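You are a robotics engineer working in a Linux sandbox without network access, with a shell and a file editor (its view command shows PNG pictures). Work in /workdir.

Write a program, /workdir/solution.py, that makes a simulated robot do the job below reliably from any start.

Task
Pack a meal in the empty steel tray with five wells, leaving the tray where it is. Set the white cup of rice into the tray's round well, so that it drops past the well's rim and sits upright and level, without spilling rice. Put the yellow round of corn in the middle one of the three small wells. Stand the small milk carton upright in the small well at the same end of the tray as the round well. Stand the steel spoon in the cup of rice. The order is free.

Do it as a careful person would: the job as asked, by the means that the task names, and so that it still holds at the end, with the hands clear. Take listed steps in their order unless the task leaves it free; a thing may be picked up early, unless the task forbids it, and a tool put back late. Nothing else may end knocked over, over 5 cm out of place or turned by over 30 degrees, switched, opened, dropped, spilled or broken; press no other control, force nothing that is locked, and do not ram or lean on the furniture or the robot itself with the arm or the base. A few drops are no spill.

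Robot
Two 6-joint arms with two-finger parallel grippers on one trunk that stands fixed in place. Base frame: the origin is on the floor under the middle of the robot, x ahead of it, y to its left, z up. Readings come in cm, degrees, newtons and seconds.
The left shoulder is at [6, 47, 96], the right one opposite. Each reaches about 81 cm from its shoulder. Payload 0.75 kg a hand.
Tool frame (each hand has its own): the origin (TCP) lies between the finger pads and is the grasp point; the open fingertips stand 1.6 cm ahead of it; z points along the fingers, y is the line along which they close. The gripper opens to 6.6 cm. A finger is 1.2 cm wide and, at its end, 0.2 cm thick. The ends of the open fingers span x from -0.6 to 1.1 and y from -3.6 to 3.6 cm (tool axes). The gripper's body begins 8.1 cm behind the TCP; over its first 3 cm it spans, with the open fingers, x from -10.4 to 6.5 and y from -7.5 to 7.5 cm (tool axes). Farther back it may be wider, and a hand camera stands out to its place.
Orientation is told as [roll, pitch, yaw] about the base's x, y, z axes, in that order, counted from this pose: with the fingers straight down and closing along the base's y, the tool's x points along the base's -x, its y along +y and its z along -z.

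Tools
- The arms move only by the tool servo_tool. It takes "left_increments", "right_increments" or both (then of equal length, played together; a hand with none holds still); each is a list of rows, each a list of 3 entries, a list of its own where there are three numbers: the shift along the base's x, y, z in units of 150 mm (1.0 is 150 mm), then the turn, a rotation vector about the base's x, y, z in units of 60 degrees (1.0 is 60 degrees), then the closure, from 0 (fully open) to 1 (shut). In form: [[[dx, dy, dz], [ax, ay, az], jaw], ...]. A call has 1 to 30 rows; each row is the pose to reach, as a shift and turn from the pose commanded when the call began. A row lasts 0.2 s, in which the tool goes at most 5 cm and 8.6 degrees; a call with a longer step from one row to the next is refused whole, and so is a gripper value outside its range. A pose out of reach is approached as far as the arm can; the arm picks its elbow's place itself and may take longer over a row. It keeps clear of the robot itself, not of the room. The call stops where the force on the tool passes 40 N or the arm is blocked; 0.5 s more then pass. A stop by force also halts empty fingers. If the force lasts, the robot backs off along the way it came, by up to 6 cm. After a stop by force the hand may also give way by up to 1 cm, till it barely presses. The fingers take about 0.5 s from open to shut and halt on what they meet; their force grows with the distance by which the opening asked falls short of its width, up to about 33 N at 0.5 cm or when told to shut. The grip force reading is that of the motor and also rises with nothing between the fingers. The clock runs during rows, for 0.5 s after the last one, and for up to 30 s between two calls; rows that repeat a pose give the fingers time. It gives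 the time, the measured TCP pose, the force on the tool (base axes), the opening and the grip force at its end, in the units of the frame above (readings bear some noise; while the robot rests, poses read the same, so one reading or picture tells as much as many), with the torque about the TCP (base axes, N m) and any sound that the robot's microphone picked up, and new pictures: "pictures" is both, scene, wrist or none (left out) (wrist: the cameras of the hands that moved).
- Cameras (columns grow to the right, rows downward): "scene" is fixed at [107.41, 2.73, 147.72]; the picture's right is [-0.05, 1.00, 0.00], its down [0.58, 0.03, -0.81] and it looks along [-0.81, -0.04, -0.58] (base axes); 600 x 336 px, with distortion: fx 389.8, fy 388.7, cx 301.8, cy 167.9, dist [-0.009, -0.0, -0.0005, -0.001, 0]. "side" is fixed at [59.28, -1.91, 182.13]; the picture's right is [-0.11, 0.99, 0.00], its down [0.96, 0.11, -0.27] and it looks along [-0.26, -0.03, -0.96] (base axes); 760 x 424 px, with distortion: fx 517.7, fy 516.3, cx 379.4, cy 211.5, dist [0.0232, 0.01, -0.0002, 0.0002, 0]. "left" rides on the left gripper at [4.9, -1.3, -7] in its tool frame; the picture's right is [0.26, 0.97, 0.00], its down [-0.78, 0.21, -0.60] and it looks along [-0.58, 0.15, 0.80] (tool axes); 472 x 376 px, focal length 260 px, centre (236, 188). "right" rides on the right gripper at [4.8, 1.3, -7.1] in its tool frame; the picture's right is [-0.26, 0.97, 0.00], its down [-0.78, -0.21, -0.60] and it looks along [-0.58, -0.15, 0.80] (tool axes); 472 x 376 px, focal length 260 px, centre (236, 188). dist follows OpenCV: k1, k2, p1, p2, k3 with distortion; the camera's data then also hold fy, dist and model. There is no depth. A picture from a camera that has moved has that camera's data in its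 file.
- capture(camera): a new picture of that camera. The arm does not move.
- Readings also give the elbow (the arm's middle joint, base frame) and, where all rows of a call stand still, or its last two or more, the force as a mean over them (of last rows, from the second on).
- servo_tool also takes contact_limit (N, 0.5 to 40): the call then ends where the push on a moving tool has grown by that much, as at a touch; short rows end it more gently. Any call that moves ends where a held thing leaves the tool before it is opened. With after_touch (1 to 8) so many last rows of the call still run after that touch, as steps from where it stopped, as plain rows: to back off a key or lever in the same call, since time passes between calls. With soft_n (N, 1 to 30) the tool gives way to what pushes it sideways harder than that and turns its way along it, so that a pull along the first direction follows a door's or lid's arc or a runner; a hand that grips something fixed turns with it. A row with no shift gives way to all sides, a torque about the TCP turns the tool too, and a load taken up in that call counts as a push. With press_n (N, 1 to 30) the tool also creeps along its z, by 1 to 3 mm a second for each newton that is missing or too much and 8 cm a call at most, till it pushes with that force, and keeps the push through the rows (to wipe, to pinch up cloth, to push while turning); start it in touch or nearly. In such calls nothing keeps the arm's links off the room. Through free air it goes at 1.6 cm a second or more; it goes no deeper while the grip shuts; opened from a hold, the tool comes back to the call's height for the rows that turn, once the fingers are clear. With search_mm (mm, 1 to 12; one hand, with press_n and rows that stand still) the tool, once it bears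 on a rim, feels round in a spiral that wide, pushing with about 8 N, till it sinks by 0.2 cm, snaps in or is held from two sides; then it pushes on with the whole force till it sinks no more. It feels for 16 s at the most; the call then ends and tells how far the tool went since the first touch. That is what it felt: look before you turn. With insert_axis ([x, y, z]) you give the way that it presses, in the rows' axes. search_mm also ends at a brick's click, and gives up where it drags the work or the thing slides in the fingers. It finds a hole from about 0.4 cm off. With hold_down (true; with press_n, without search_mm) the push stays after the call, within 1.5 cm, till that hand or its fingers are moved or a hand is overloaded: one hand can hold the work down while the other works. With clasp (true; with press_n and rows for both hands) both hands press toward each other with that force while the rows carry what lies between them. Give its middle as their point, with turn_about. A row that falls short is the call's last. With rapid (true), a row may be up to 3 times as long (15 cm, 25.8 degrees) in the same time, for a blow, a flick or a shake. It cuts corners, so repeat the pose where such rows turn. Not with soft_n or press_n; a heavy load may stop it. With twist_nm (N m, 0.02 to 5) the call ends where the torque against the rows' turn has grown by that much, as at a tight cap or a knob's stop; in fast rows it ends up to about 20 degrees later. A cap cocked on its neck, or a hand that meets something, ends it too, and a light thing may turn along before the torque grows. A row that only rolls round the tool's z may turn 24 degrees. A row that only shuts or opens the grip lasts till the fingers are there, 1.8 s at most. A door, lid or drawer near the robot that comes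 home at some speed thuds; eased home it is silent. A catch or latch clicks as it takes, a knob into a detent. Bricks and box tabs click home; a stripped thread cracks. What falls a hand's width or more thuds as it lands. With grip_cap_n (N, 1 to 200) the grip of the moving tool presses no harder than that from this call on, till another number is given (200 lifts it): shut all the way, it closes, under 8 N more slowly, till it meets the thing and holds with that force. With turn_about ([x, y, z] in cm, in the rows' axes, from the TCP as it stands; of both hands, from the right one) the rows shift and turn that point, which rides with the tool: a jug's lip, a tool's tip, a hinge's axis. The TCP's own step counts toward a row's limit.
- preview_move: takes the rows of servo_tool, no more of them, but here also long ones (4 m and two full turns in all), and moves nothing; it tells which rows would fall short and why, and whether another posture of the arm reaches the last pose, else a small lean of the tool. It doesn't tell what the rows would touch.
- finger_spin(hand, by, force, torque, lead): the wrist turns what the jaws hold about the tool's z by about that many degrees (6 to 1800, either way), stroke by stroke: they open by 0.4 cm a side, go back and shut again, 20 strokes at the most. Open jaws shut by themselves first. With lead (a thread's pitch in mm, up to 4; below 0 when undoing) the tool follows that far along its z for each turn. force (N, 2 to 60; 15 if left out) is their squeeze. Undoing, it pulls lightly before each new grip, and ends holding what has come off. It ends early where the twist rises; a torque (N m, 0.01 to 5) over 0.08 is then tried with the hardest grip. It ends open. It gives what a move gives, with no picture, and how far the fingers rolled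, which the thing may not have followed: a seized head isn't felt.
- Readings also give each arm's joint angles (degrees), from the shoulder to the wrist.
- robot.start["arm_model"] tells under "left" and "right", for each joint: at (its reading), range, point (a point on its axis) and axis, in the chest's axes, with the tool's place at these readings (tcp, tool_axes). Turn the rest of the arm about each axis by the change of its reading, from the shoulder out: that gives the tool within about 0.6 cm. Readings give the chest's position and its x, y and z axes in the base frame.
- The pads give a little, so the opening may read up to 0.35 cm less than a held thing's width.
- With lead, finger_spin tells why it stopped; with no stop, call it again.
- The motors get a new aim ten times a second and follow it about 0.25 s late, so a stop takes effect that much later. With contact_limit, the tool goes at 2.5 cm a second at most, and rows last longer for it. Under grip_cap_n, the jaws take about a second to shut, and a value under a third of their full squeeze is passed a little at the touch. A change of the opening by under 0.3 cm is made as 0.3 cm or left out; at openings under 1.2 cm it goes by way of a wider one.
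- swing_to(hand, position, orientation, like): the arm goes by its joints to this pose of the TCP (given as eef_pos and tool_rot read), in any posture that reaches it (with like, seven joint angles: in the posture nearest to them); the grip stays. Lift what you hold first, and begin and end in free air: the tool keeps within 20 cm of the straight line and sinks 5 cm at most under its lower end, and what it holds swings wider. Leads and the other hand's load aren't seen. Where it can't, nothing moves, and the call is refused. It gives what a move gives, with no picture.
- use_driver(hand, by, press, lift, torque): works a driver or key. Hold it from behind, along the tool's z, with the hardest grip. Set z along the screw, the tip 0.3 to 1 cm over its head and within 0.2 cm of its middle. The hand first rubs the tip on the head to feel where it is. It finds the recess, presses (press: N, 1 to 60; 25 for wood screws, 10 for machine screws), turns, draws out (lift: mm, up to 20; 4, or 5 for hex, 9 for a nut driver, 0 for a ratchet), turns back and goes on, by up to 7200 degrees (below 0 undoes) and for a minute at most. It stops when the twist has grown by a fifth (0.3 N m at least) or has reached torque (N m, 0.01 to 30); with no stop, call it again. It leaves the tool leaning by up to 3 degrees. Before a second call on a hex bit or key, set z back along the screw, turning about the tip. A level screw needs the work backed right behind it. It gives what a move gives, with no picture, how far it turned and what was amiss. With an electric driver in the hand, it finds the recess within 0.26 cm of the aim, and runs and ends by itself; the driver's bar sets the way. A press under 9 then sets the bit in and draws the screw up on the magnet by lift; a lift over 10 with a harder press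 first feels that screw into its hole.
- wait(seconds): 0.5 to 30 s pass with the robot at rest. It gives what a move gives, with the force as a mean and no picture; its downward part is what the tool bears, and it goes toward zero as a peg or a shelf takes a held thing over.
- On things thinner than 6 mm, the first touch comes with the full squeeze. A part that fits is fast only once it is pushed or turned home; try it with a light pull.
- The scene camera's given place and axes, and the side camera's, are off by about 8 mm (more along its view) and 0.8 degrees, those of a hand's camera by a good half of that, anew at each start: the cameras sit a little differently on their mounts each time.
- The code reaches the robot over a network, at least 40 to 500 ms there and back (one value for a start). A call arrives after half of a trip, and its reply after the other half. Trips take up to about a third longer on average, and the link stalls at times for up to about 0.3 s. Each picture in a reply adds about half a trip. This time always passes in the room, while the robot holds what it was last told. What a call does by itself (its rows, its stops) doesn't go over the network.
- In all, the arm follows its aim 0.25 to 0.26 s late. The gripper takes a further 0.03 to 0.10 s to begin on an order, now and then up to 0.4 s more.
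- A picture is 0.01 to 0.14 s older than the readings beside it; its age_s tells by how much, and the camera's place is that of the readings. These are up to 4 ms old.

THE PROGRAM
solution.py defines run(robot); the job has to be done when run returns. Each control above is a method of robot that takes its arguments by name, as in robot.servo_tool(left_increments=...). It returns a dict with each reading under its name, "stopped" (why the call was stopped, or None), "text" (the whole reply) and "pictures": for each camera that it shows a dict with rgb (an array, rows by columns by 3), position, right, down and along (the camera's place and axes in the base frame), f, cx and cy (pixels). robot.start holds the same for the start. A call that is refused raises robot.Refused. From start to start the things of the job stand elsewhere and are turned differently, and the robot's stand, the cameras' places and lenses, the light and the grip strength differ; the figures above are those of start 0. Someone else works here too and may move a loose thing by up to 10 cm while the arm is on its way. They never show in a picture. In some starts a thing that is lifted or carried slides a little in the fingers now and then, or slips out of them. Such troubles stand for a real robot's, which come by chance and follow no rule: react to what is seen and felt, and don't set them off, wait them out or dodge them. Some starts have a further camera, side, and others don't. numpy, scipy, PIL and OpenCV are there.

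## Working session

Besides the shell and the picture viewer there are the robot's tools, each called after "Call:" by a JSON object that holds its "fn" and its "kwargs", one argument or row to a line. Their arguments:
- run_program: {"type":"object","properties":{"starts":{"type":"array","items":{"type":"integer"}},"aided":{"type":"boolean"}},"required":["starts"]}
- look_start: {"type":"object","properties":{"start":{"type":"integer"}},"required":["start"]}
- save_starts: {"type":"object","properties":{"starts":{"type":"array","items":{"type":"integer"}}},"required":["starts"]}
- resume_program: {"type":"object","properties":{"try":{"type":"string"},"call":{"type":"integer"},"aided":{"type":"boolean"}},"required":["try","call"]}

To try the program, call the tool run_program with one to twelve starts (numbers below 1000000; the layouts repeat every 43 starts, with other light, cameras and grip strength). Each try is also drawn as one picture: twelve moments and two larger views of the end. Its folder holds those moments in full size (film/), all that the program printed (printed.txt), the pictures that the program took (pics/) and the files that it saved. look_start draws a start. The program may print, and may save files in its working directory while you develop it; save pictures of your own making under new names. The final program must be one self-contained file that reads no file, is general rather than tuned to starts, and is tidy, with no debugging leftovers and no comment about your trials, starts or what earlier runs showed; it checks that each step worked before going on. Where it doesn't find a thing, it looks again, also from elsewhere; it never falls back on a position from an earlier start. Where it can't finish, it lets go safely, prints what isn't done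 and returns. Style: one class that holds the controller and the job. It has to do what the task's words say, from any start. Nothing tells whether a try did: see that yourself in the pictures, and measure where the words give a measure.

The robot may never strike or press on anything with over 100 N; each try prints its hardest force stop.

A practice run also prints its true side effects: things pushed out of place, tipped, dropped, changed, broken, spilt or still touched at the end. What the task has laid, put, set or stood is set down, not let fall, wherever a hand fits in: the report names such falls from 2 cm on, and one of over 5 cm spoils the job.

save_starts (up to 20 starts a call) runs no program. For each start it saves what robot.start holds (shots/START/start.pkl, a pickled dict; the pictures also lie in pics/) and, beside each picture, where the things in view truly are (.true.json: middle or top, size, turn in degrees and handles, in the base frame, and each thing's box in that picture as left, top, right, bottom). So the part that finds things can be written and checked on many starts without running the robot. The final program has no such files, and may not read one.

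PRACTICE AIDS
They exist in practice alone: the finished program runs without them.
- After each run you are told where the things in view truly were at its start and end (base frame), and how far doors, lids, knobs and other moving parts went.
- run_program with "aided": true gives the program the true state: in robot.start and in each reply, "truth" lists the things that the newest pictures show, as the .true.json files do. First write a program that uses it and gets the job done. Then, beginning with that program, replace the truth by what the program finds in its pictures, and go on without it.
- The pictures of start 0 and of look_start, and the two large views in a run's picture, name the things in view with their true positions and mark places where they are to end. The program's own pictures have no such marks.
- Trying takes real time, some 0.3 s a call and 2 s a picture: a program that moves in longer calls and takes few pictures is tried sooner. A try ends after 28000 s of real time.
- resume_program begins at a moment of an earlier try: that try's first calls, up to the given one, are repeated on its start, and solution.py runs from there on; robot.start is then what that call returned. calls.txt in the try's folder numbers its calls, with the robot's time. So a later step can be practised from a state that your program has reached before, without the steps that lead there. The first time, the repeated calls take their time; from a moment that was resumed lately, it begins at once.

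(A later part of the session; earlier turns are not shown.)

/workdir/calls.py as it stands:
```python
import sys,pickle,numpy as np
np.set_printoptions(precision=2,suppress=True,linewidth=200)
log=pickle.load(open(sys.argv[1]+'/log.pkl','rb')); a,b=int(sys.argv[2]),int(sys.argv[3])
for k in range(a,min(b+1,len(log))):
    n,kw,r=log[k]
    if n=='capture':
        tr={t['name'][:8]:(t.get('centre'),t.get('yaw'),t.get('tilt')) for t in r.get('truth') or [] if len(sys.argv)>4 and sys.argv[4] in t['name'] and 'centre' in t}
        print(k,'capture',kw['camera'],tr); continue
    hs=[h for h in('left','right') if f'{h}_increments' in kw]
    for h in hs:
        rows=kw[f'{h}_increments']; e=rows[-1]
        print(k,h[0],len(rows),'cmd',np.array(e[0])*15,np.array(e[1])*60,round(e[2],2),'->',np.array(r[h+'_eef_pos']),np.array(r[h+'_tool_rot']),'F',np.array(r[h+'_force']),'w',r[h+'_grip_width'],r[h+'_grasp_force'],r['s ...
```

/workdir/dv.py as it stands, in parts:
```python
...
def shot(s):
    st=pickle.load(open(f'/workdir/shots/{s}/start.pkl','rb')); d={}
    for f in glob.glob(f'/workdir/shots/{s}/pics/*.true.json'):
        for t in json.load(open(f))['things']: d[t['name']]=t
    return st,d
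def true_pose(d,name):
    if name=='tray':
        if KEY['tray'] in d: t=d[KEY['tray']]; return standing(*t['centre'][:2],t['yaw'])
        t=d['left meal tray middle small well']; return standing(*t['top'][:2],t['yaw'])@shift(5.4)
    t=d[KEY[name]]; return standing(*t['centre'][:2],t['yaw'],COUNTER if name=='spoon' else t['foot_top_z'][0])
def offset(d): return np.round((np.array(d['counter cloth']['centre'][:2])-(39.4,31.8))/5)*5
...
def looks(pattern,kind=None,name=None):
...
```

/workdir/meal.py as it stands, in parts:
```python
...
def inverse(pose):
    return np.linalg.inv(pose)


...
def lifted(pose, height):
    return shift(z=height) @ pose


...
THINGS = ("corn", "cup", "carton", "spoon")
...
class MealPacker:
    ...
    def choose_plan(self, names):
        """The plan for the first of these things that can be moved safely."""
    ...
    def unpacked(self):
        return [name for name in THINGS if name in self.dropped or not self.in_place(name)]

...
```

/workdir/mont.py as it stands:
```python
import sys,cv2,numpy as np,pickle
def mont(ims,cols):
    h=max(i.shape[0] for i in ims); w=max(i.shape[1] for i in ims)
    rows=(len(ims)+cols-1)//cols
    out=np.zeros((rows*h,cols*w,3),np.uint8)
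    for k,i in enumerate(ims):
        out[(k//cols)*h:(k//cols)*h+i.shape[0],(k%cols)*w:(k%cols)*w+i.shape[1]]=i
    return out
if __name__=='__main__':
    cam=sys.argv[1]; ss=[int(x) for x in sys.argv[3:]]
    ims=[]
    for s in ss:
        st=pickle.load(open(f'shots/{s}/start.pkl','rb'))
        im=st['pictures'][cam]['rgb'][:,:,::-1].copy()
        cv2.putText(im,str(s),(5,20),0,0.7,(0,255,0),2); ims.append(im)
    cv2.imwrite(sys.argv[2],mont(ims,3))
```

Call:
{"fn": "run_program", "kwargs": {
  "starts": [33,40,37,10],
  "aided": true
}}

```text
start 33: the program ran to its end; ended at 417 s after 234 calls; force stops 1, the hardest at 40 N; side effects: none; picture: runs/045_start33/film.png
truly, at the start (base frame, cm): rice measuring cup middle [33.8, -22.3, 88.5], turned 31.0 degrees; left meal tray round well top [65.6, 3.8, 85.3], turned 87.0 degrees; corn round middle [42.5, 27.5, 86.8], turned -117.0 degrees; left meal tray middle small well top [56.5, -5.8, 85.3], turned 87.0 degrees; small plain milk carton middle [31.2, 10.7, 89.7], turned -47.0 degrees; left meal tray corner well top [65.8, -6.2, 85.3], turned 87.0 degrees; tasting spoon middle [31.8, -6.3, 85.2], turned 83.0 degrees; cup sealer lever middle [65.2, -35.0, 110.3], turned to -0.0 degrees (shut 0.0, open 63.0); steel meal tray middle [56.8, -0.4, 87.3], turned 87.0 degrees; counter cloth middle [39.3, 41.9, 85.1], its own corners [[49.5, 35.9, 85.1], [49.4, 36.1, 85.3], [29.4, 36.4, 85.2], [29.4, 36.1, 85.1]], 52% lying open; cup sealer switch middle [48.7, -49.5, 89.0], turned to 0.0 degrees (shut 0.0, open 90.0)
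truly, at the end (base frame, cm): rice measuring cup middle [65.4, 4.5, 88.9], turned 91.0 degrees; left meal tray round well top [65.3, 4.1, 85.3], turned 88.0 degrees; corn round middle [56.6, -5.5, 87.1], turned -158.0 degrees; left meal tray middle small well top [56.4, -5.6, 85.3], turned 88.0 degrees; small plain milk carton middle [66.3, -5.8, 90.1], turned -49.0 degrees; left meal tray corner well top [65.7, -5.9, 85.3], turned 88.0 degrees; tasting spoon middle [61.4, 3.9, 93.2], turned 8.0 degrees; counter cloth middle [39.3, 41.9, 85.1], its own corners [[49.5, 35.9, 85.1], [49.4, 36.1, 85.3], [29.4, 36.4, 85.2], [29.4, 36.1, 85.1]], 52% lying open; cup sealer switch middle [48.7, -49.5, 89.0], turned to 0.0 degrees (shut 0.0, open 90.0); cup sealer lever middle [65.2, -35.0, 110.3], turned to -0.0 degrees (shut 0.0, open 63.0); label printer start button middle [58.3, 50.0, 93.2], slid to -0.0 (shut 0.0, open 0.5)
truly, parts that move: cup sealer lever turns from 0 (shut) to 63 (open) degrees: -0 at the start, -0 to -0 on the way, -0 at the end; cup sealer switch turns from 0 (shut) to 90 (open) degrees: 0 at the start, 0 to 0 on the way, 0 at the end; label printer start button slides from 0 (shut) to 5 (open) mm: -0 at the start, -0 to -0 on the way, -0 at the end; packing counter third column first drawer slides from 0 (shut) to 432 (open) mm: 0 at the start, 0 to 0 on the way, 0 at the end; sealing film roll turns from 0 (shut) to 360 (open) degrees: 0 at the start, 0 to 0 on the way, 0 at the end

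start 40: the program ran to its end; ended at 469 s after 247 calls; force stops 0; side effects: none; picture: runs/045_start40/film.png
truly, at the start (base frame, cm): rice measuring cup middle [35.4, -22.4, 88.5], turned -4.0 degrees; left meal tray round well top [49.7, -4.6, 85.3], turned -90.0 degrees; corn round middle [45.6, 16.2, 86.8], turned -42.0 degrees; left meal tray middle small well top [58.3, 5.4, 85.3], turned -90.0 degrees; small plain milk carton middle [31.4, 12.0, 89.7], turned -28.0 degrees; left meal tray corner well top [49.0, 5.4, 85.3], turned -90.0 degrees; tasting spoon middle [34.5, -1.4, 85.2], turned 25.0 degrees; counter cloth middle [39.4, 31.8, 85.1], its own corners [[49.5, 25.9, 85.1], [49.4, 26.1, 85.3], [29.4, 26.4, 85.2], [29.5, 26.1, 85.1]], 52% lying open; steel meal tray middle [58.3, 0.0, 87.3], turned -90.0 degrees
truly, at the end (base frame, cm): rice measuring cup middle [49.9, -4.8, 88.9], turned -32.0 degrees; left meal tray round well top [49.7, -4.6, 85.3], turned -90.0 degrees; corn round middle [58.4, 5.4, 87.1], turned -4.0 degrees; left meal tray middle small well top [58.3, 5.4, 85.3], turned -90.0 degrees; small plain milk carton middle [49.3, 5.1, 90.1], turned 1.0 degrees; left meal tray corner well top [49.0, 5.4, 85.3], turned -90.0 degrees; tasting spoon middle [50.1, -8.8, 93.2], turned 93.0 degrees; counter cloth middle [39.4, 31.8, 85.1], its own corners [[49.5, 25.9, 85.1], [49.4, 26.1, 85.3], [29.4, 26.4, 85.2], [29.5, 26.1, 85.1]], 52% lying open; label printer start button middle [58.3, 40.0, 93.2], slid to -0.0 (shut 0.0, open 0.5); cup sealer lever middle [65.2, -45.0, 110.3], turned to -0.0 degrees (shut 0.0, open 63.0); cup sealer switch middle [48.7, -59.5, 89.0], turned to 0.0 degrees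 (shut 0.0, open 90.0)
truly, parts that move: label printer start button slides from 0 (shut) to 5 (open) mm: -0 at the start, -0 to -0 on the way, -0 at the end; cup sealer lever turns from 0 (shut) to 63 (open) degrees: -0 at the start, -0 to -0 on the way, -0 at the end; cup sealer switch turns from 0 (shut) to 90 (open) degrees: 0 at the start, 0 to 0 on the way, 0 at the end; packing counter third column first drawer slides from 0 (shut) to 432 (open) mm: 0 at the start, 0 to 0 on the way, 0 at the end; sealing film roll turns from 0 (shut) to 360 (open) degrees: 0 at the start, 0 to 0 on the way, 0 at the end

start 37: the program ran to its end; ended at 348 s after 192 calls; force stops 0; side effects: none; picture: runs/045_start37/film.png
truly, at the start (base frame, cm): rice measuring cup middle [45.1, -27.0, 88.5], turned -158.0 degrees; left meal tray round well top [47.6, 7.4, 85.3], turned -172.0 degrees; corn round middle [51.7, 23.5, 86.8], turned -54.0 degrees; left meal tray middle small well top [58.7, 0.3, 85.3], turned -172.0 degrees; small plain milk carton middle [32.6, 8.3, 89.7], turned 18.0 degrees; left meal tray corner well top [57.5, 9.5, 85.3], turned -172.0 degrees; tasting spoon middle [34.2, -12.3, 85.2], turned -93.0 degrees; steel meal tray middle [53.4, -0.5, 87.3], turned -172.0 degrees; cup sealer lever middle [65.2, -35.0, 110.3], turned to -0.0 degrees (shut 0.0, open 63.0); counter cloth middle [39.4, 41.8, 85.1], its own corners [[49.5, 35.9, 85.1], [49.4, 36.1, 85.3], [29.4, 36.4, 85.2], [29.5, 36.1, 85.1]], 52% lying open
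truly, at the end (base frame, cm): rice measuring cup middle [47.9, 7.6, 88.9], turned -151.0 degrees; left meal tray round well top [47.6, 7.4, 85.3], turned -172.0 degrees; corn round middle [58.9, 0.3, 87.1], turned -106.0 degrees; left meal tray middle small well top [58.7, 0.3, 85.3], turned -172.0 degrees; small plain milk carton middle [57.6, 9.3, 90.1], turned -18.0 degrees; left meal tray corner well top [57.4, 9.5, 85.3], turned -172.0 degrees; tasting spoon middle [52.5, 7.6, 93.1], turned 179.0 degrees; counter cloth middle [39.4, 41.8, 85.1], its own corners [[49.5, 35.9, 85.1], [49.4, 36.1, 85.3], [29.4, 36.4, 85.2], [29.5, 36.1, 85.1]], 52% lying open; cup sealer switch middle [48.7, -49.5, 89.0], turned to 0.0 degrees (shut 0.0, open 90.0); cup sealer lever middle [65.2, -35.0, 110.3], turned to -0.0 degrees (shut 0.0, open 63.0); label printer start button middle [58.3, 50.0, 93.2], slid to -0.0 (shut 0.0, open 0.5)
truly, parts that move: cup sealer lever turns from 0 (shut) to 63 (open) degrees: -0 at the start, -0 to -0 on the way, -0 at the end; label printer start button slides from 0 (shut) to 5 (open) mm: -0 at the start, -0 to -0 on the way, -0 at the end; cup sealer switch turns from 0 (shut) to 90 (open) degrees: 0 at the start, 0 to 0 on the way, 0 at the end; packing counter third column first drawer slides from 0 (shut) to 432 (open) mm: 0 at the start, 0 to 0 on the way, 0 at the end; sealing film roll turns from 0 (shut) to 360 (open) degrees: 0 at the start, 0 to 0 on the way, 0 at the end

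start 10: the program ran to its end; ended at 500 s after 250 calls; force stops 0; side effects: none; picture: runs/045_start10/film.png
truly, at the start (base frame, cm): rice measuring cup middle [38.1, -36.9, 88.5], turned 154.0 degrees; left meal tray round well top [69.6, -13.1, 85.3], turned 80.0 degrees; corn round middle [54.7, 13.7, 86.8], turned -76.0 degrees; left meal tray middle small well top [59.4, -21.5, 85.3], turned 80.0 degrees; small plain milk carton middle [36.7, 4.1, 89.7], turned -66.0 degrees; left meal tray corner well top [68.6, -23.1, 85.3], turned 80.0 degrees; tasting spoon middle [35.1, -12.4, 85.2], turned -85.0 degrees; steel meal tray middle [60.3, -16.2, 87.3], turned 80.0 degrees; cup sealer lever middle [65.2, -45.0, 110.3], turned to -0.0 degrees (shut 0.0, open 63.0); counter cloth middle [39.4, 31.8, 85.1], its own corners [[49.5, 25.9, 85.1], [49.4, 26.1, 85.3], [29.4, 26.4, 85.2], [29.5, 26.1, 85.1]], 52% lying open; cup sealer switch middle [48.7, -59.5, 89.0], turned to 0.0 degrees (shut 0.0, open 90.0)
truly, at the end (base frame, cm): rice measuring cup middle [68.4, -13.1, 88.9], turned 147.0 degrees; left meal tray round well top [68.6, -13.4, 85.3], turned 82.0 degrees; corn round middle [58.3, -22.2, 87.1], turned -86.0 degrees; left meal tray middle small well top [58.6, -22.0, 85.3], turned 82.0 degrees; small plain milk carton middle [67.9, -23.6, 90.1], turned -93.0 degrees; left meal tray corner well top [67.8, -23.4, 85.3], turned 82.0 degrees; tasting spoon middle [64.4, -12.4, 93.3], turned 1.0 degrees; counter cloth middle [39.4, 31.8, 85.1], its own corners [[49.5, 25.9, 85.1], [49.4, 26.1, 85.3], [29.4, 26.4, 85.2], [29.5, 26.1, 85.1]], 52% lying open; label printer start button middle [58.3, 40.0, 93.2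], slid to -0.0 (shut 0.0, open 0.5); cup sealer lever middle [65.2, -45.0, 110.3], turned to -0.0 degrees (shut 0.0, open 63.0); cup sealer switch middle [48.7, -59.5, 89.0], turned to 0.0 degrees (shut 0.0, open 90.0); steel meal tray middle [59.4, -16.7, 87.3], turned 82.0 degrees
truly, parts that move: cup sealer lever turns from 0 (shut) to 63 (open) degrees: -0 at the start, -0 to -0 on the way, -0 at the end; cup sealer switch turns from 0 (shut) to 90 (open) degrees: 0 at the start, 0 to 0 on the way, 0 at the end; label printer start button slides from 0 (shut) to 5 (open) mm: -0 at the start, -0 to -0 on the way, -0 at the end; packing counter third column first drawer slides from 0 (shut) to 432 (open) mm: 0 at the start, 0 to 0 on the way, 0 at the end; sealing film roll turns from 0 (shut) to 360 (open) degrees: 0 at the start, 0 to 0 on the way, 0 at the end; packing counter third column second drawer slides from 0 (shut) to 432 (open) mm: 0 at the start, 0 to 0 on the way, 0 at the end
```

```bash
cd /workdir && cp final_solution.py solution.py && python rep.py runs/045* | cut -c1-220; grep -h "SWING\|SWUNG" runs/045*/out.txt
```

```text
== 045_start10 corn 0.4 z87.1 t0|cup 0.4 z88.9 t0|cart 0.2 z90.1 t0|spoon r4.1 z93.3 t112 minlik 0.37 The meal is packed. cpu 98 t 500.1
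   [27 t62] doubt spoon [ 35.7  -12.69  85.39] y-85 t0 TRUE d[ 0.6  -0.29  0.19] y-85 t3 0.36
   [152 t304] load cup [ 39.34 -35.45  95.98] y3 t13 TRUE d[1.54 0.35 0.18] y155 t22 0.45 [-0.17 -0.99  2.24  9.43  6.74  5.26] 1.57
== 045_start33 corn 0.2 z87.1 t0|cup 0.4 z88.9 t0|cart 0.6 z90.1 t0|spoon r4.0 z93.2 t116 minlik 0.38 The meal is packed. cpu 73 t 416.6
   [134 t236] load cup [ 34.66 -20.91  96.58] y3 t18 TRUE d[-0.34 -0.21 -0.12] y39 t26 0.48 [ 0.21 -1.14  2.56  8.91 14.15  6.77] 1.60
   [135 t241] stop left fell short of its aim [  69.6   40.6   16.7  -19.3   77.3 -158. ]
   Setback: the left arm fell short of its aim.
   [189 t333] stop right stopped in row 8 (right hand): the force on the tool passed its limit at 40 N (the reading [34.  45.4 36.1  7.8 49.2 18.5]
== 045_start37 corn 0.2 z87.1 t0|cup 0.4 z88.9 t0|cart 0.3 z90.1 t0|spoon r4.6 z93.1 t60 minlik 0.44 The meal is packed. cpu 59 t 348.1
   [95 t169] load cup [ 44.07 -26.84  94.51] y1 t9 TRUE d[-0.23 -0.14 -0.19] y-157 t16 0.62 [-0.16 -0.75  1.72  6.29  3.78  2.94] 1.56
== 045_start40 corn 0.1 z87.1 t0|cup 0.3 z88.9 t0|cart 0.4 z90.1 t0|spoon r4.0 z93.2 t116 minlik 0.44 The meal is packed. cpu 90 t 469.2
   [93 t166] load cup [ 36.22 -22.06  94.96] y-1 t12 TRUE d[0.22 0.24 0.36] y-5 t17 0.55 [ -0.06   1.09   1.57 -12.59   4.17  -4.8 ] 1.43
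   [167 t297] stop right stopped in row 10 (right hand): the held thing left the tool; the commanded pose is now th [  62.3   25.2   79.7   -7.    66.6 -136.6]
   Setback: the right arm stopped in row 10 (right hand): the held thing left the tool.
   [192 t351] stop right stopped in row 7 (right hand): the held thing left the tool; the commanded pose is now the [65.2 24.9 81.5 -9.6 67.8 59.3]
   Setback: the right arm stopped in row 7 (right hand): the held thing left the tool.
   [239 t441] doubt spoon [50.53 -7.6  92.73] y90 t132 TRUE d[ 0.43  1.2  -0.47] y93 t116 0.27
SWING 0 45.50493954655482 13 1.67 6.2
SWING 1 45.50493954655482 17 1.65 6.6
SWING 2 45.50493954655482 23 1.65 3.7
SWING 3 45.50493954655482 23 1.65 3.0
SWING 4 45.50493954655482 23 1.65 3.1
SWING 5 45.50493954655482 23 1.65 3.1
SWING 6 45.50493954655482 23 1.65 3.4
SWING 7 45.50493954655482 23 1.65 2.8
SWUNG 22 1.57
SWING 0 42.03418405962544 26 1.64 4.1
SWING 1 42.03418405962544 26 1.64 4.3
SWING 2 42.03418405962544 26 1.64 3.6
SWING 3 42.03418405962544 26 1.64 4.0
SWING 4 42.03418405962544 26 1.67 3.0
SWING 5 42.03418405962544 26 1.67 2.3
SWING 6 42.03418405962544 26 1.67 2.7
SWING 7 42.03418405962544 26 1.67 2.1
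SWUNG 26 1.6
SWING 0 29.48188758523171 13 1.56 6.5
SWING 1 29.48188758523171 13 1.56 6.3
SWING 2 29.48188758523171 16 1.6 4.5
SWING 3 29.48188758523171 16 1.6 4.7
SWING 4 29.48188758523171 16 1.6 4.5
SWING 5 29.48188758523171 16 1.6 3.6
SWING 6 29.48188758523171 16 1.6 2.8
SWING 7 29.48188758523171 16 1.6 3.9
SWUNG 16 1.56
SWING 0 26.239844248864838 12 1.46 6.6
SWING 1 26.239844248864838 17 1.49 4.2
SWING 2 26.239844248864838 17 1.49 3.7
SWING 3 26.239844248864838 17 1.49 3.6
SWING 4 26.239844248864838 17 1.49 4.1
SWING 5 26.239844248864838 17 1.49 4.3
SWING 6 26.239844248864838 17 1.49 3.0
SWING 7 26.239844248864838 17 1.49 3.1
SWUNG 17 1.43
```

```bash
cd /workdir && cut -c1-190 runs/045_start33/out.txt | sed -n 1,200p | grep -v "rival\|SWING"; python calls.py runs/045_start33 118 140 | cut -c1-200
```

```text
[28 t61] believe corn [42.41 27.54 86.77] y0 t0 TRUE d[-0.09  0.04 -0.03] y-117 t0 0.65
[28 t61] believe cup [ 33.72 -22.31  88.59] y-0 t0 TRUE d[-0.08 -0.01  0.09] y31 t0 0.67
[28 t61] believe carton [31.11 10.73 89.73] y133 t0 TRUE d[-0.09  0.03  0.03] y-47 t0 0.58
[28 t61] believe spoon [31.64 -6.4  85.35] y83 t0 TRUE d[-0.16 -0.1   0.15] y83 t3 0.55
[28 t61] plan corn left m1.00 pick[42.41 27.87 88.42] t0 put[36.    5.33 88.45] t0 e0 RELAY
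[30 t88] believe corn [42.4  27.54 86.96] y0 t0 TRUE d[-0.1   0.04  0.16] y-117 t0 0.57
[33 t91] believe corn [42.37 27.54 87.03] y0 t0 TRUE d[-0.13  0.04  0.23] y-117 t0 0.57
[37 t97] at grip corn [-0.02  0.01 -0.14  0.04  0.06 -0.03]
[38 t100] shut corn 4.79 5.90
[42 t102] load corn [41.81 27.76 94.17] y0 t2 TRUE d[-0.19  0.06  0.07] y-117 t2 0.56 [-0.01  0.18  0.08  0.07  1.63 -0.01] 4.79
[42 t102] inward corn [0 0 0] 10.46 10.46 10.67
[46 t109] load corn [35.88  5.38 93.08] y0 t3 TRUE d[-0.12  0.08  0.08] y-120 t4 0.60 [-0.02 -0.02  0.07  0.16 -0.06  0.01] 4.76
[46 t109] put plan corn left m1.00 pick[35.98  5.54 94.63] t5 put[36.1   5.23 88.35] t2 e0 RELAY
[52 t120] at put corn [ 0.08 -0.01 -0.04 -0.41 -0.19 -0.14] 7.80
[60 t129] believe corn [36.1   4.9  86.81] y-0 t0 TRUE d[-0.   -0.    0.01] y-124 t0 0.68
[60 t129] plan corn right m1.00 pick[36.1   4.2  88.54] t35 put[56.21 -6.33 90.02] t35 e1.2 
[63 t142] believe corn [36.12  4.92 86.86] y-0 t0 TRUE d[0.02 0.02 0.06] y-124 t0 0.62
[67 t147] believe corn [36.12  4.86 86.89] y-0 t0 TRUE d[ 0.02 -0.04  0.09] y-124 t0 0.61
[73 t155] at grip corn [ 0.04  0.02  0.03  0.02 -0.07 -0.03]
[74 t157] shut corn 4.65 3.00
[79 t161] load corn [36.55  5.04 95.95] y-0 t0 TRUE d[-0.05 -0.06 -0.05] y-125 t1 0.62 [-0.02  0.13  0.1  -0.06  0.35 -0.07] 4.63
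[79 t161] inward corn [0 0 0] 5.25 5.25 2.31
[83 t166] load corn [56.51 -5.88 95.25] y-33 t1 TRUE d[-0.19 -0.18  0.05] y-159 t1 0.56 [-0.26  0.11  0.27 -0.01  0.24 -0.02] 4.63
[83 t166] put plan corn right m1.00 pick[56.17 -6.25 97.49] t33 put[56.26 -6.23 89.93] t35 e0.6 
[89 t174] at put corn [-0.06 -0.01 -0.29 -0.35 -0.01  0.07] 3.60
[97 t184] believe corn [56.67 -5.71 87.3 ] y-33 t0 TRUE d[-0.13 -0.11  0.2 ] y-158 t0 0.57
[97 t184] plan cup left m0.01 pick[ 36.35 -18.57  91.42] t50 put[65.11  8.31 91.63] t50 e0 
[101 t210] believe cup [ 33.72 -21.88  88.72] y-0 t0 TRUE d[-0.08  0.42  0.22] y31 t0 0.71
[105 t214] believe cup [ 33.79 -21.96  88.7 ] y-0 t0 TRUE d[-0.01  0.34  0.2 ] y31 t0 0.69
[110 t221] at grip cup [ 0.12 -0.05 -0.06 -0.1  -0.09  0.08]
[111 t223] shut cup 1.88 20.70
SWUNG 26 1.6
[134 t236] load cup [ 34.66 -20.91  96.58] y3 t18 TRUE d[-0.34 -0.21 -0.12] y39 t26 0.48 [ 0.21 -1.14  2.56  8.91 14.15  6.77] 1.60
[134 t236] inward cup [5 4 0] -0.39 4.61 2.16
[135 t241] stop left fell short of its aim [  69.6   40.6   16.7  -19.3   77.3 -158. ]
Setback: the left arm fell short of its aim.
[141 t250] load cup [64.24  5.3  96.22] y38 t7 TRUE d[-0.06 -0.2   0.12] y72 t12 0.56 [ 0.12 -0.37 -0.04  2.75  1.39  2.36] 1.60
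[141 t250] put plan cup left m1.00 pick[63.81 10.26 99.92] t41 put[64.24  9.16 92.15] t42 e0 
[148 t262] at put cup [ 0.25  0.06  0.24 -0.74 -0.9   0.25] 7.60
[157 t274] believe corn [56.58 -5.5  87.24] y-33 t0 TRUE d[-0.02 -0.    0.14] y-158 t0 0.57
[157 t274] believe cup [65.33  4.57 88.84] y44 t0 TRUE d[-0.07  0.07 -0.06] y90 t0 0.52
[157 t274] plan carton right m1.00 pick[30.85 10.48 92.92] t50 put[65.49 -6.17 93.23] t50 e0 
[160 t285] believe carton [31.14 10.98 89.72] y132 t0 TRUE d[-0.06  0.28  0.02] y-47 t0 0.61
[164 t290] believe carton [31.1  11.03 89.84] y135 t0 TRUE d[-0.1   0.33  0.14] y-47 t0 0.64
[167 t295] at grip carton [ 0.05  0.07 -0.1   0.11  0.04  0.03]
[168 t298] shut carton 3.78 9.00
[173 t302] load carton [31.13 11.34 98.74] y137 t2 TRUE d[0.03 0.24 0.04] y-45 t0 0.56 [ 0.07  0.21 -0.05 -1.78  1.98 -0.16] 3.78
[173 t302] inward carton [6 2 0] -0.62 5.38 3.96
[178 t311] load carton [65.41 -6.03 96.96] y134 t1 TRUE d[ 0.01  0.07 -0.24] y-48 t5 0.36 [ 0.57  0.02  0.63 -0.63  0.1  -0.45] 3.78
[178 t311] put plan carton right m1.00 pick[ 65.09  -6.4  100.95] t51 put[65.42 -6.34 94.03] t52 e0 
[184 t323] at put carton [ 0.16  0.03 -0.09  0.55 -0.75 -0.53] 7.00
[189 t333] stop right stopped in row 8 (right hand): the force on the tool passed its limit at 40 N (the reading [34.  45.4 36.1  7.8 49.2 18.5]
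[193 t338] believe corn [56.58 -5.61 87.41] y-33 t0 TRUE d[-0.02 -0.11  0.31] y-158 t0 0.60
[193 t338] believe cup [65.33  4.33 88.96] y44 t0 TRUE d[-0.07 -0.17  0.06] y90 t0 0.54
[193 t338] believe carton [66.25 -5.91 90.19] y132 t0 TRUE d[-0.05 -0.11  0.09] y-49 t0 0.40
[193 t338] plan spoon right m1.00 pick[ 30.98 -11.96  86.35] t30 put[59.11  2.06 98.26] t80 e0.0 
[195 t343] believe spoon [31.67 -6.33 85.34] y83 t0 TRUE d[-0.13 -0.03  0.14] y83 t3 0.52
[199 t351] believe spoon [31.64 -6.34 85.31] y83 t0 TRUE d[-0.16 -0.04  0.11] y83 t3 0.55
[205 t364] at grip spoon [ 0.33  0.37  0.22  0.95 -0.73  0.19]
[206 t366] shut spoon 1.06 21.10
[210 t368] load spoon [31.64 -6.84 91.98] y84 t2 TRUE d[-0.16 -0.04 -0.02] y83 t2 0.60 [ 0.04 -0.01  0.05  0.34  1.12 -0.4 ] 1.06
[210 t368] inward spoon [4 0 0] 1.40 5.40 3.83
[216 t382] load spoon [ 61.2    3.12 103.41] y11 t109 TRUE d[-0.4  -0.18  0.01] y12 t108 0.46 [ 0.17  0.   -0.27  0.01  2.15  0.28] 1.06
[216 t382] put plan spoon right m1.00 pick[ 58.47   2.6  107.83] t81 put[58.84  3.16 97.72] t82 e0.0 
[225 t396] at put spoon [ 0.44  0.2  -0.33  0.01 -0.87 -0.1 ] 7.30
[232 t407] believe corn [56.59 -5.64 87.46] y-33 t0 TRUE d[-0.01 -0.14  0.36] y-158 t0 0.59
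[232 t407] believe cup [65.34  4.27 88.97] y44 t0 TRUE d[-0.06 -0.23  0.07] y91 t0 0.52
[232 t407] believe carton [66.26 -5.94 90.26] y131 t0 TRUE d[-0.04 -0.14  0.16] y-49 t0 0.38
[232 t407] believe spoon [60.72  3.6  93.23] y-0 t67 TRUE d[-0.68 -0.3   0.03] y8 t116 0.59
The meal is packed.
cpu 73 t 416.6
118 l 1 cmd [0 0 0] [0 0 0] 1.0 -> [ 36.22 -16.59 100.35] [  1.5  49.6 136.3] F [  8.  -23.7  -1.3] w 1.64 3.6  
119 capture side {}
120 l 1 cmd [0 0 0] [0 0 0] 1.0 -> [ 36.22 -16.59 100.38] [  1.6  49.7 136.3] F [  7.6 -22.5  -1.4] w 1.64 4.0  
121 capture side {}
122 l 1 cmd [0 0 0] [0 0 0] 1.0 -> [ 36.26 -16.65 100.48] [  1.7  50.  136.4] F [ 11.9 -33.3   1.7] w 1.67 3.0  
123 capture side {}
124 l 1 cmd [0 0 0] [0 0 0] 1.0 -> [ 36.26 -16.64 100.51] [  1.7  50.1 136.4] F [  9.  -24.4  -0.1] w 1.67 2.3  
125 capture side {}
126 l 1 cmd [0 0 0] [0 0 0] 1.0 -> [ 36.26 -16.64 100.53] [  1.8  50.1 136.4] F [  8.7 -24.4  -0.5] w 1.67 2.7  
127 capture side {}
128 l 1 cmd [0 0 0] [0 0 0] 1.0 -> [ 36.27 -16.66 100.53] [  1.8  50.1 136.4] F [  8.4 -22.8  -0.8] w 1.67 2.1  
129 capture side {}
130 l 3 cmd [0. 0. 0.] [0. 0. 0.] 1.0 -> [ 36.32 -16.49 100.66] [  1.5  49.9 136.7] F [-0.7  8.1 -8.9] w 1.6 20.9  
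131 capture side {}
132 capture scene {}
133 capture side {}
134 capture left {}
135 l 23 cmd [ 5.06  4.18 -2.48] [4.53 1.54 1.11] 1.0 -> [ 33.96  -9.72 118.  ] [  0.4  48.9 136.3] F [-5.  15.4 -7.9] w 1.6 20.7  
136 l 5 cmd [-1.05  2.87  1.  ] [0. 0. 0.] 1.0 -> [ 33.3   -7.57 116.72] [ -0.9  46.8 135. ] F [  7.5 -22.7   7.2] w 1.6 21.0  
137 l 25 cmd [ 28.24  18.55 -11.79] [-6.6  12.63 34.27] 1.0 -> [ 61.29  12.02 107.48] [  15.1   40.  -179.2] F [ 4.2 -3.1  6.7] w 1.6 21.0  
138 l 6 cmd [ 2.78 -1.95 -6.94] [-0.01  0.01  0.07] 1.0 -> [63.86 10.27 99.78] [  14.4   38.8 -179.2] F [-26.1  18.4  -6.6] w 1.6 20.6  
139 capture scene {}
140 capture side {}
```

```bash
cd /workdir && cut -c1-190 runs/045_start40/out.txt | grep -v "rival\|SWING" | sed -n '/plan spoon/,$p'
```

```text
[152 t258] plan spoon right m1.00 pick[31.17 -2.63 86.53] t15 put[50.9   0.24 97.07] t55 e0.0 
[156 t272] believe spoon [34.54 -1.1  85.31] y26 t0 TRUE d[0.04 0.3  0.11] y25 t3 0.46
[160 t279] believe spoon [34.53 -1.09 85.23] y26 t0 TRUE d[0.03 0.31 0.03] y25 t3 0.47
[165 t292] at grip spoon [-0.    0.2   0.36  0.57 -0.14  0.17]
[166 t294] shut spoon 0.96 24.30
[167 t297] stop right stopped in row 10 (right hand): the held thing left the tool; the commanded pose is now th [  62.3   25.2   79.7   -7.    66.6 -136.6]
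Setback: the right arm stopped in row 10 (right hand): the held thing left the tool.
[178 t315] believe spoon [32.25 -1.96 85.33] y14 t0 TRUE d[0.15 0.24 0.23] y13 t4 0.44
[178 t315] plan spoon right m1.00 pick[29.29 -2.68 86.7 ] t15 put[50.12 -0.11 96.47] t55 e0.0 
[180 t326] believe spoon [32.1  -2.06 85.64] y13 t0 TRUE d[-0.    0.14  0.54] y13 t4 0.55
[184 t333] believe spoon [32.14 -2.14 85.66] y13 t0 TRUE d[0.04 0.06 0.56] y13 t4 0.58
[190 t347] at grip spoon [ 0.1   0.39 -0.09  1.24 -0.1   0.14]
[191 t349] shut spoon 0.96 21.70
[192 t351] stop right stopped in row 7 (right hand): the held thing left the tool; the commanded pose is now the [65.2 24.9 81.5 -9.6 67.8 59.3]
Setback: the right arm stopped in row 7 (right hand): the held thing left the tool.
[202 t366] believe spoon [31.55 -2.41 85.31] y10 t3 TRUE d[0.15 0.29 0.21] y9 t5 0.49
[202 t366] plan spoon right m0.89 pick[27.47 -3.14 86.12] t33 put[ 50.12 -10.3   96.85] t80 e0.0 
[204 t376] believe spoon [31.55 -2.31 85.32] y10 t3 TRUE d[0.15 0.39 0.22] y9 t5 0.54
[208 t384] believe spoon [31.54 -2.33 85.36] y10 t3 TRUE d[0.14 0.37 0.26] y9 t5 0.57
[213 t396] at grip spoon [ 0.05  0.21 -0.09  0.73 -0.1  -0.45]
[214 t398] shut spoon 0.99 23.40
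[218 t401] load spoon [31.65 -2.36 92.06] y8 t1 TRUE d[0.15 0.34 0.26] y8 t3 0.49 [-0.07 -0.37  0.06  0.01 -2.06  0.62] 0.96
[218 t401] inward spoon [  7 -10   0] -5.37 1.63 0.98
[225 t418] load spoon [ 50.56  -7.66 103.35] y103 t111 TRUE d[0.56 0.34 0.25] y103 t109 0.51 [-0.22  0.02  0.21 -0.13 -0.06  0.18] 0.96
[225 t418] put plan spoon right m1.00 pick[ 50.92 -10.04 106.64] t79 put[ 51.02 -10.24  96.67] t78 e0.0 
[231 t429] at put spoon [-0.08  0.21 -0.08  0.94 -0.21 -0.38] 8.40
[239 t441] believe corn [58.61  5.96 87.21] y40 t0 TRUE d[0.21 0.56 0.11] y-4 t0 0.72
[239 t441] believe cup [50.12 -4.37 89.07] y-26 t0 TRUE d[0.22 0.43 0.17] y-32 t0 0.63
[239 t441] believe carton [49.38  5.58 90.13] y-176 t0 TRUE d[0.08 0.48 0.03] y1 t0 0.54
[239 t441] doubt spoon [50.53 -7.6  92.73] y90 t132 TRUE d[ 0.43  1.2  -0.47] y93 t116 0.27
[246 t458] believe spoon [50.65 -9.17 93.35] y89 t69 TRUE d[ 0.55 -0.37  0.15] y93 t116 0.53
The meal is packed.
cpu 90 t 469.2
```

```bash
cd /workdir && cat t84.py; echo ----; cat t83.py; echo ----; cat dv.py | head -60; ls shots | wc -l; nproc
```

```text
import glob,pickle,numpy as np,collections,re
from meal import *
D=collections.defaultdict(list)
for f in sorted(glob.glob('runs/03[1-5]*/log.pkl')):
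    log=pickle.load(open(f,'rb')); last=log[0][2]
    for n,kw,r in log[1:]:
        if n!='servo_tool': continue
        for h in HANDS:
            if h+'_increments' in kw:
                e=kw[h+'_increments'][-1]; d=np.array(e[0])*15
                if abs(d[2]-9)<0.01 and not r['stopped'] and e[2]==1.0:
                    q=np.delete(np.array(r[h+'_joint angles']),2); w=forward(h,q)[1][:3,3]-SHOULDER[h]
                    reach=norm((np.array(r[h+'_eef_pos'])-SHOULDER[h])[:2]); wd=r[h+'_grip_width']
                    D['cup' if 1.3<wd<2 else 'other',int(reach//5*5)].append(9-(r[h+'_eef_pos'][2]-last[h+'_eef_pos'][2]))
        last=r
for k in sorted(D): print(k,len(D[k]),np.round(np.percentile(D[k],[10,50,90,100]),1))
for f in sorted(glob.glob('runs/03[0-5]*/out.txt')):
    for l in open(f):
        m=re.search(r'\] plan (\w+) (\w+) m(\S+)',l)
        if m and float(m[3])<0.55: print(f[5:-8],l.strip()[:120])
----
import glob,pickle,sys,time,numpy as np
from multiprocessing import Pool
from meal import *
np.set_printoptions(precision=1,suppress=True,linewidth=170)
def world(f):
    L=pickle.load(open(f,'rb'))
    d=[d for d in L if d['name']=='carton' and d['kind']=='adjust']
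    if not d: return None
    d=d[0]; return d['poses'],d['station']
def make(w):
    m=object.__new__(MealPacker); m.poses=dict(w[0]); m.station=w[1]; m.last_seen={}; m.held={}
    m.tries=dict.fromkeys(THINGS,0); m.failed_picks={n:[] for n in THINGS}; return m
def case(a):
    w,seed=a; m=make(w); rng=np.random.default_rng(seed); c0=m.poses.pop('carton')
    for _ in range(1000):
        mid=c0[:2,3]+rng.uniform(0,1)*(m.well('carton')-c0)[:2,3]+rng.normal(0,5,2); face=rng.choice([0,90],p=[.7,.3]); yaw=rng.uniform(0,360)
        p=standing(*mid,yaw,COUNTER+(2 if face else 1.6))@spin('x',90)@spin('z',face)@shift(z=-4.75)
        if m.distance(carry(p,hull_points('carton')),('counter',)).min()>0.1 and mid[0]>m.station[0]+COUNTER_FRONT+1: break
    m.poses['carton']=p; t=time.time(); steps=[]
    for _ in range(3):
        try: plan=m.choose_plan(['carton'])
        except Setback: steps.append('NONE'); break
        steps.append(f"{plan.hand[0]} m{plan.margin:.2f} t{angle_from_up(-plan.pick[:3,2]):.0f}>{angle_from_up(-plan.put[:3,2]):.0f}"+('R' if plan.spot is not None else ''))
        if plan.spot is None: break
        m.poses['carton']=plan.put@inverse(plan.pick)@m.poses['carton']
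    return mid,round(yaw_of(p@spin('y',-90))),face,round(float(m.distance(carry(p,hull_points('carton')),('counter','carton')).min()),1),steps,round(time.time()-t)
if __name__=='__main__':
    W=[w for w in map(world,sorted(glob.glob('runs/03[23]*/looks.pkl'))) if w]
    with Pool(4) as P: R=P.map(case,[(W[k%len(W)],k) for k in range(int(sys.argv[1]))])
    if len(sys.argv)>2:
        for r in R:
            if sys.argv[2]=='all' or 'NONE' in r[4]: print(*r)
    print('planned',sum('NONE' not in r[4] for r in R),'of',len(R),'max time',max(r[5] for r in R))
----
"""development helpers"""
from meal import *
import meal, pickle, glob, json, os, time
from mont import mont
np.set_printoptions(precision=2,suppress=True,linewidth=170)
KEY={'cup':'rice measuring cup','corn':'corn round','carton':'small plain milk carton','spoon':'tasting spoon','tray':'steel meal tray'}
def shot(s):
    st=pickle.load(open(f'/workdir/shots/{s}/start.pkl','rb')); d={}
    for f in glob.glob(f'/workdir/shots/{s}/pics/*.true.json'):
        for t in json.load(open(f))['things']: d[t['name']]=t
    return st,d
def true_pose(d,name):
    if name=='tray':
        if KEY['tray'] in d: t=d[KEY['tray']]; return standing(*t['centre'][:2],t['yaw'])
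        t=d['left meal tray middle small well']; return standing(*t['top'][:2],t['yaw'])@shift(5.4)
    t=d[KEY[name]]; return standing(*t['centre'][:2],t['yaw'],COUNTER if name=='spoon' else t['foot_top_z'][0])
def offset(d): return np.round((np.array(d['counter cloth']['centre'][:2])-(39.4,31.8))/5)*5
def canvas(v,sc=1): return cv2.resize((v.rgb[:,:,::-1]*255).astype(np.uint8),None,fx=sc,fy=sc,interpolation=cv2.INTER_CUBIC)
def dots(im,v,P,sc=1,col=(0,255,0),r=0):
    q,z=project(v,P)
    for u,w in ((q+0.5)*sc-0.5)[z>1]:
        if abs(u)<5000 and abs(w)<5000: cv2.circle(im,(int(round(u)),int(round(w))),r,col,-1)
    return im
def wire(lo,hi):
    c=block(*zip(lo,hi)); return np.vstack([line_edge(a,b,0.3)[:,:3] for i,a in enumerate(c) for b in c[:i] if (a!=b).sum()==1])
def fixed_view(st,d,n):
    v=make_view(n,st['pictures'][n]); T=true_pose(d,'tray'); C=np.diag([1.5,1.5,1,.5,.5,.8])**2
    S=scatter(C,1500); k=edge_support(v,stepped(T,S),TRAY_EDGES[::2],0.3)[0].sum(1).argmax()
    x,_=fit_edges([(v,TRAY_EDGES)],T,C,(.3,.2,.1),S[k]); v.pose=T@inverse(stepped(T,x))@v.pose; return v
import harness
def replay(run,drop=()):
    r=harness.Replay(run,drop); m=MealPacker(r); return r,m,m.survey()
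def srun(run): return int(run.split('start')[1])
def err(name,T,m_tray,d):
    t=m_tray@inverse(true_pose(d,'tray'))@true_pose(d,name); e=step_between(t,T); a=wrap(yaw_of(T)-yaw_of(t))
    a={'carton':(a+90)%180-90,'spoon':a}.get(name,0); return norm(e[:2]),a
def looks(pattern,kind=None,name=None):
    for f in sorted(glob.glob('/tmp/looks/'+pattern+'.pkl')+glob.glob('/workdir/runs/'+pattern+'/looks.pkl')):
        for L in pickle.load(open(f,'rb')):
            if (kind and L['kind']!=kind) or (name and L['name']!=name): continue
            views=[]
            for d in L['views']:
                rgb=cv2.imdecode(d['rgb'],1); P=d['pose']
                v=make_view(d['name'],dict(rgb=rgb,position=P[:3,3],right=P[:3,0],down=P[:3,1],along=P[:3,2],f=d['focal'][0],fy=d['focal'][1],cx=d['centre'][0],cy=d['centre'][1],dist=d['lens']))
                v.free=np.unpackbits(d['free'])[:rgb.shape[0]*rgb.shape[1]].reshape(rgb.shape[:2]).astype(np.float32); views.append(v)
            m=MealPacker.__new__(MealPacker); m.poses=L['poses']; m.station=L['station']; m.held=L['held']; m.last_seen={}; m.tool=L['tools'].get; m.tries=dict.fromkeys(THINGS,1)
            yield Record(run=f.replace('/looks.pkl','.pkl').split('/')[-1][:-4],m=m,**{**L,'views':views})
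def overlay(L,pose,sc=1,crop=None):
    ims=[]
    for v,edge in L.m.sights(L.name,pose,L.views):
        z=sc if v.name in HANDS else 3
        im=canvas(v,z); s,f=edge_support(v,pose,edge,0.1); P=carry(pose,edge[:,:3])
        dots(im,v,P[s>0.4],z,(0,255,0),1); dots(im,v,P[(s<=0.4)&(f>0.5)],z,(0,0,255),1)
        c=(project(v,P)[0].mean(0)*z).astype(int); h=170; im=np.pad(im,((h,h),(h,h),(0,0))); c=np.clip(c,0,(im.shape[1]-2*h,im.shape[0]-2*h))
        im=im[c[1]:c[1]+2*h,c[0]:c[0]+2*h].copy(); cv2.putText(im,f'{L.run[4:]} {L.k} {L.kind} {v.name}',(3,12),0,0.45,(0,255,255),1); ims.append(im)
    return ims
33
2
```

Call:
{"fn": "save_starts", "kwargs": {
  "starts": [33,34,35,36,37,38,39,40,41,42]
}}

```text
shots/33: start.pkl, pics/000_scene.true.json, pics/000_right.true.json, pics/000_left.true.json, pics/000_side.true.json
shots/34: start.pkl, pics/000_scene.true.json, pics/000_right.true.json, pics/000_left.true.json, pics/000_side.true.json
shots/35: start.pkl, pics/000_scene.true.json, pics/000_right.true.json, pics/000_left.true.json, pics/000_side.true.json
shots/36: start.pkl, pics/000_scene.true.json, pics/000_right.true.json, pics/000_left.true.json, pics/000_side.true.json
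shots/37: start.pkl, pics/000_scene.true.json, pics/000_right.true.json, pics/000_left.true.json, pics/000_side.true.json
shots/38: start.pkl, pics/000_scene.true.json, pics/000_right.true.json, pics/000_left.true.json, pics/000_side.true.json
shots/39: start.pkl, pics/000_scene.true.json, pics/000_right.true.json, pics/000_left.true.json, pics/000_side.true.json
shots/40: start.pkl, pics/000_scene.true.json, pics/000_right.true.json, pics/000_left.true.json, pics/000_side.true.json
shots/41: start.pkl, pics/000_scene.true.json, pics/000_right.true.json, pics/000_left.true.json, pics/000_side.true.json
shots/42: start.pkl, pics/000_scene.true.json, pics/000_right.true.json, pics/000_left.true.json, pics/000_side.true.json
```

```bash
cd /workdir && python - <<'EOF'
import pickle,numpy as np
from dv import *
for run in ('045_start33','045_start10','045_start40'):
    L=pickle.load(open(f'runs/{run}/looks.pkl','rb')); d=[x for x in L if x['kind']=='adjust'][0]
    print(run,d['station'],d['all_truth'].get('counter cloth',{}).get('centre'))
EOF
ls shots
```

```text
045_start33 [ 50. -25.  85.] [39.3, 41.9, 85.1]
045_start10 [ 50.5 -36.   85. ] [39.4, 31.8, 85.1]
045_start40 [ 50.5 -35.   85. ] [39.4, 31.8, 85.1]
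0
1
10
11
12
13
14
15
16
17
18
19
2
20
21
22
23
24
25
26
27
28
29
3
30
31
32
33
34
35
36
37
38
39
4
40
41
42
5
6
7
8
9
```

```bash
cd /workdir && cat > t85.py <<'EOF'
"""plans for all layouts, from the true poses"""
import sys
from multiprocessing import Pool
from dv import *
def make(s):
    st,d=shot(s); m=object.__new__(MealPacker)
    m.poses={n:true_pose(d,n) for n in ('tray',)+THINGS}; m.station=np.array([*(offset(d)+(50.3,-35)),85.]); m.last_seen={}; m.held={}; m.dropped=set()
    m.tries=dict.fromkeys(THINGS,0); m.failed_picks={n:[] for n in THINGS}; return m
def case(s):
    try: m=make(s)
    except KeyError as e: return s,[f'no truth {e}']
    out=[]; t=time.time()
    for _ in range(9):
        todo=m.unpacked()
        if not todo: break
        try: p=m.choose_plan([n for n in todo if n!='spoon'] or todo)
        except Setback: out.append('NONE'); break
        out.append(f"{p.name[:4]}:{p.hand[0]}{'R' if p.spot is not None else ''} {p.margin:.2f}/{p.score:.2f}")
        m.poses[p.name]=lifted(p.put@inverse(p.pick)@m.poses[p.name],-p.early)
    return s,out+[f'{time.time()-t:.0f}s']
if __name__=='__main__':
    with Pool(2) as P:
        for s,o in P.imap(case,[int(a) for a in sys.argv[1:]] or range(43)): print(s,' | '.join(o),flush=True)
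EOF
timeout 570 python t85.py
```

```text
0 corn:l 0.98/0.37 | cup:r 1.00/1.02 | cart:l 1.00/1.09 | spoo:l 1.00/1.03 | 11s
1 corn:l 1.00/0.87 | cup:r 1.00/1.08 | cart:l 1.00/1.18 | spoo:r 1.00/0.96 | 9s
2 corn:l 0.98/0.50 | cup:r 1.00/0.98 | cart:r 1.00/1.04 | spoo:r 1.00/0.91 | 4s
3 corn:l 0.50/-0.11 | cup:rR 1.00/0.51 | cup:l 1.00/0.81 | cart:l 1.00/1.02 | spoo:r 1.00/0.98 | 17s
4 corn:l 0.96/0.42 | cup:r 1.00/1.14 | cart:l 1.00/1.07 | spoo:r 1.00/0.99 | 7s
5 corn:lR 0.98/0.18 | corn:r 0.98/0.48 | cup:r 1.00/1.14 | cart:r 1.00/1.05 | spoo:r 1.00/1.06 | 7s
6 corn:l 0.94/0.50 | cup:r 0.75/0.46 | cart:l 1.00/0.99 | spoo:r 1.00/1.01 | 2s
7 corn:l 1.00/0.57 | cup:r 1.00/0.99 | cart:l 1.00/1.11 | spoo:r 1.00/1.02 | 4s
8 corn:l 0.90/0.39 | cup:r 1.00/1.10 | cart:r 1.00/1.07 | spoo:r 1.00/1.06 | 6s
9 corn:l 0.90/0.64 | cup:r 1.00/0.97 | cart:l 1.00/1.14 | spoo:l 1.00/0.93 | 4s
10 corn:lR 0.96/0.47 | corn:r 0.96/0.77 | cup:r 0.60/0.15 | cart:r 1.00/1.02 | spoo:r 0.50/0.29 | 32s
11 corn:l 1.00/0.81 | cup:r 1.00/1.14 | cart:l 1.00/1.17 | spoo:r 0.98/0.99 | 10s
12 corn:l 1.00/0.70 | cup:r 1.00/1.00 | cart:l 1.00/1.15 | spoo:r 1.00/0.97 | 6s
13 corn:l 0.99/0.45 | cup:r 1.00/1.08 | cart:l 1.00/1.06 | spoo:r 1.00/1.02 | 5s
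14 corn:l 1.00/0.63 | cup:r 1.00/1.08 | cart:l 1.00/1.12 | spoo:r 1.00/1.06 | 5s
15 corn:lR 0.94/0.16 | corn:r 0.94/0.46 | cup:r 1.00/1.07 | cart:r 1.00/1.03 | spoo:r 1.00/0.94 | 5s
16 corn:l 1.00/0.33 | cup:r 1.00/1.11 | cart:l 1.00/1.03 | spoo:r 1.00/1.06 | 6s
17 corn:lR 0.96/0.48 | corn:r 0.96/0.78 | cup:r 1.00/0.84 | cart:r 1.00/0.99 | spoo:r 1.00/1.02 | 9s
18 corn:lR 0.99/0.17 | corn:r 0.99/0.47 | cup:r 1.00/1.11 | cart:l 1.00/1.08 | spoo:r 1.00/1.06 | 6s
19 corn:l 0.99/0.45 | cup:l 0.76/0.45 | cart:l 1.00/1.06 | spoo:r 1.00/0.97 | 3s
20 corn:l 0.99/0.50 | cup:rR 0.60/-0.06 | cup:l 0.60/0.24 | cart:lR 1.00/0.70 | cart:r 1.00/1.00 | spoo:r 1.00/0.93 | 43s
21 corn:l 1.00/0.86 | cup:r 1.00/0.92 | cart:l 1.00/1.04 | spoo:l 1.00/0.98 | 5s
22 corn:lR 1.00/0.29 | corn:r 1.00/0.59 | cup:r 1.00/1.09 | cart:r 1.00/0.49 | spoo:r 1.00/1.04 | 7s
23 corn:l 1.00/0.50 | cup:r 1.00/1.12 | cart:r 1.00/1.08 | spoo:r 1.00/1.05 | 5s
24 corn:l 1.00/0.33 | cup:r 1.00/0.93 | cart:r 1.00/0.96 | spoo:r 1.00/0.96 | 5s
25 corn:lR 1.00/0.20 | corn:r 1.00/0.50 | cup:r 1.00/1.15 | cart:r 1.00/1.11 | spoo:r 1.00/1.06 | 8s
26 corn:l 0.71/0.12 | cup:r 1.00/1.09 | cart:l 1.00/1.04 | spoo:r 1.00/1.04 | 10s
27 corn:l 1.00/1.09 | cup:r 1.00/0.98 | cart:l 1.00/1.20 | spoo:r 1.00/1.03 | 6s
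28 corn:l 0.92/0.38 | cup:r 1.00/0.97 | cart:l 1.00/1.06 | spoo:l 1.00/1.02 | 4s
29 corn:l 0.94/0.41 | cup:rR 0.98/0.73 | cup:l 1.00/1.13 | cart:l 1.00/1.08 | spoo:l 1.00/1.05 | 18s
30 corn:l 1.00/0.62 | cup:rR 1.00/0.59 | cup:l 1.00/0.89 | cart:l 0.97/0.86 | spoo:l 1.00/1.04 | 9s
31 corn:l 1.00/0.51 | cup:r 1.00/1.09 | cart:l 1.00/1.12 | spoo:l 1.00/1.03 | 6s
32 corn:lR 0.90/0.45 | corn:r 0.96/0.75 | cup:r 1.00/1.05 | cart:r 1.00/1.05 | spoo:r 1.00/1.03 | 9s
33 corn:lR 0.92/0.23 | corn:r 0.92/0.53 | cup:l 0.01/-0.40 | cart:r 1.00/0.71 | spoo:r 1.00/0.88 | 22s
34 corn:l 1.00/0.53 | cup:r 1.00/0.95 | cart:l 1.00/1.12 | spoo:l 1.00/1.03 | 4s
35 corn:l 0.73/0.15 | cup:r 1.00/0.96 | cart:l 1.00/1.07 | spoo:r 0.99/0.98 | 11s
36 corn:l 1.00/1.04 | cup:r 1.00/1.09 | cart:l 1.00/1.20 | spoo:r 1.00/1.05 | 9s
37 corn:l 0.94/0.23 | cup:r 1.00/0.84 | cart:l 1.00/1.05 | spoo:l 1.00/1.04 | 7s
38 corn:l 1.00/0.80 | cup:l 1.00/0.87 | cart:l 1.00/0.98 | spoo:l 1.00/0.88 | 3s
39 corn:lR 0.94/0.12 | corn:r 0.94/0.42 | cup:r 1.00/1.13 | cart:r 1.00/0.99 | spoo:r 0.93/0.99 | 9s
40 corn:l 1.00/0.51 | cup:r 1.00/1.02 | cart:l 1.00/1.09 | spoo:r 1.00/1.04 | 4s
41 corn:lR 1.00/0.40 | corn:r 1.00/0.70 | cup:r 0.86/0.51 | cart:r 1.00/0.84 | spoo:r 1.00/1.00 | 5s
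42 no truth 'counter cloth'
```

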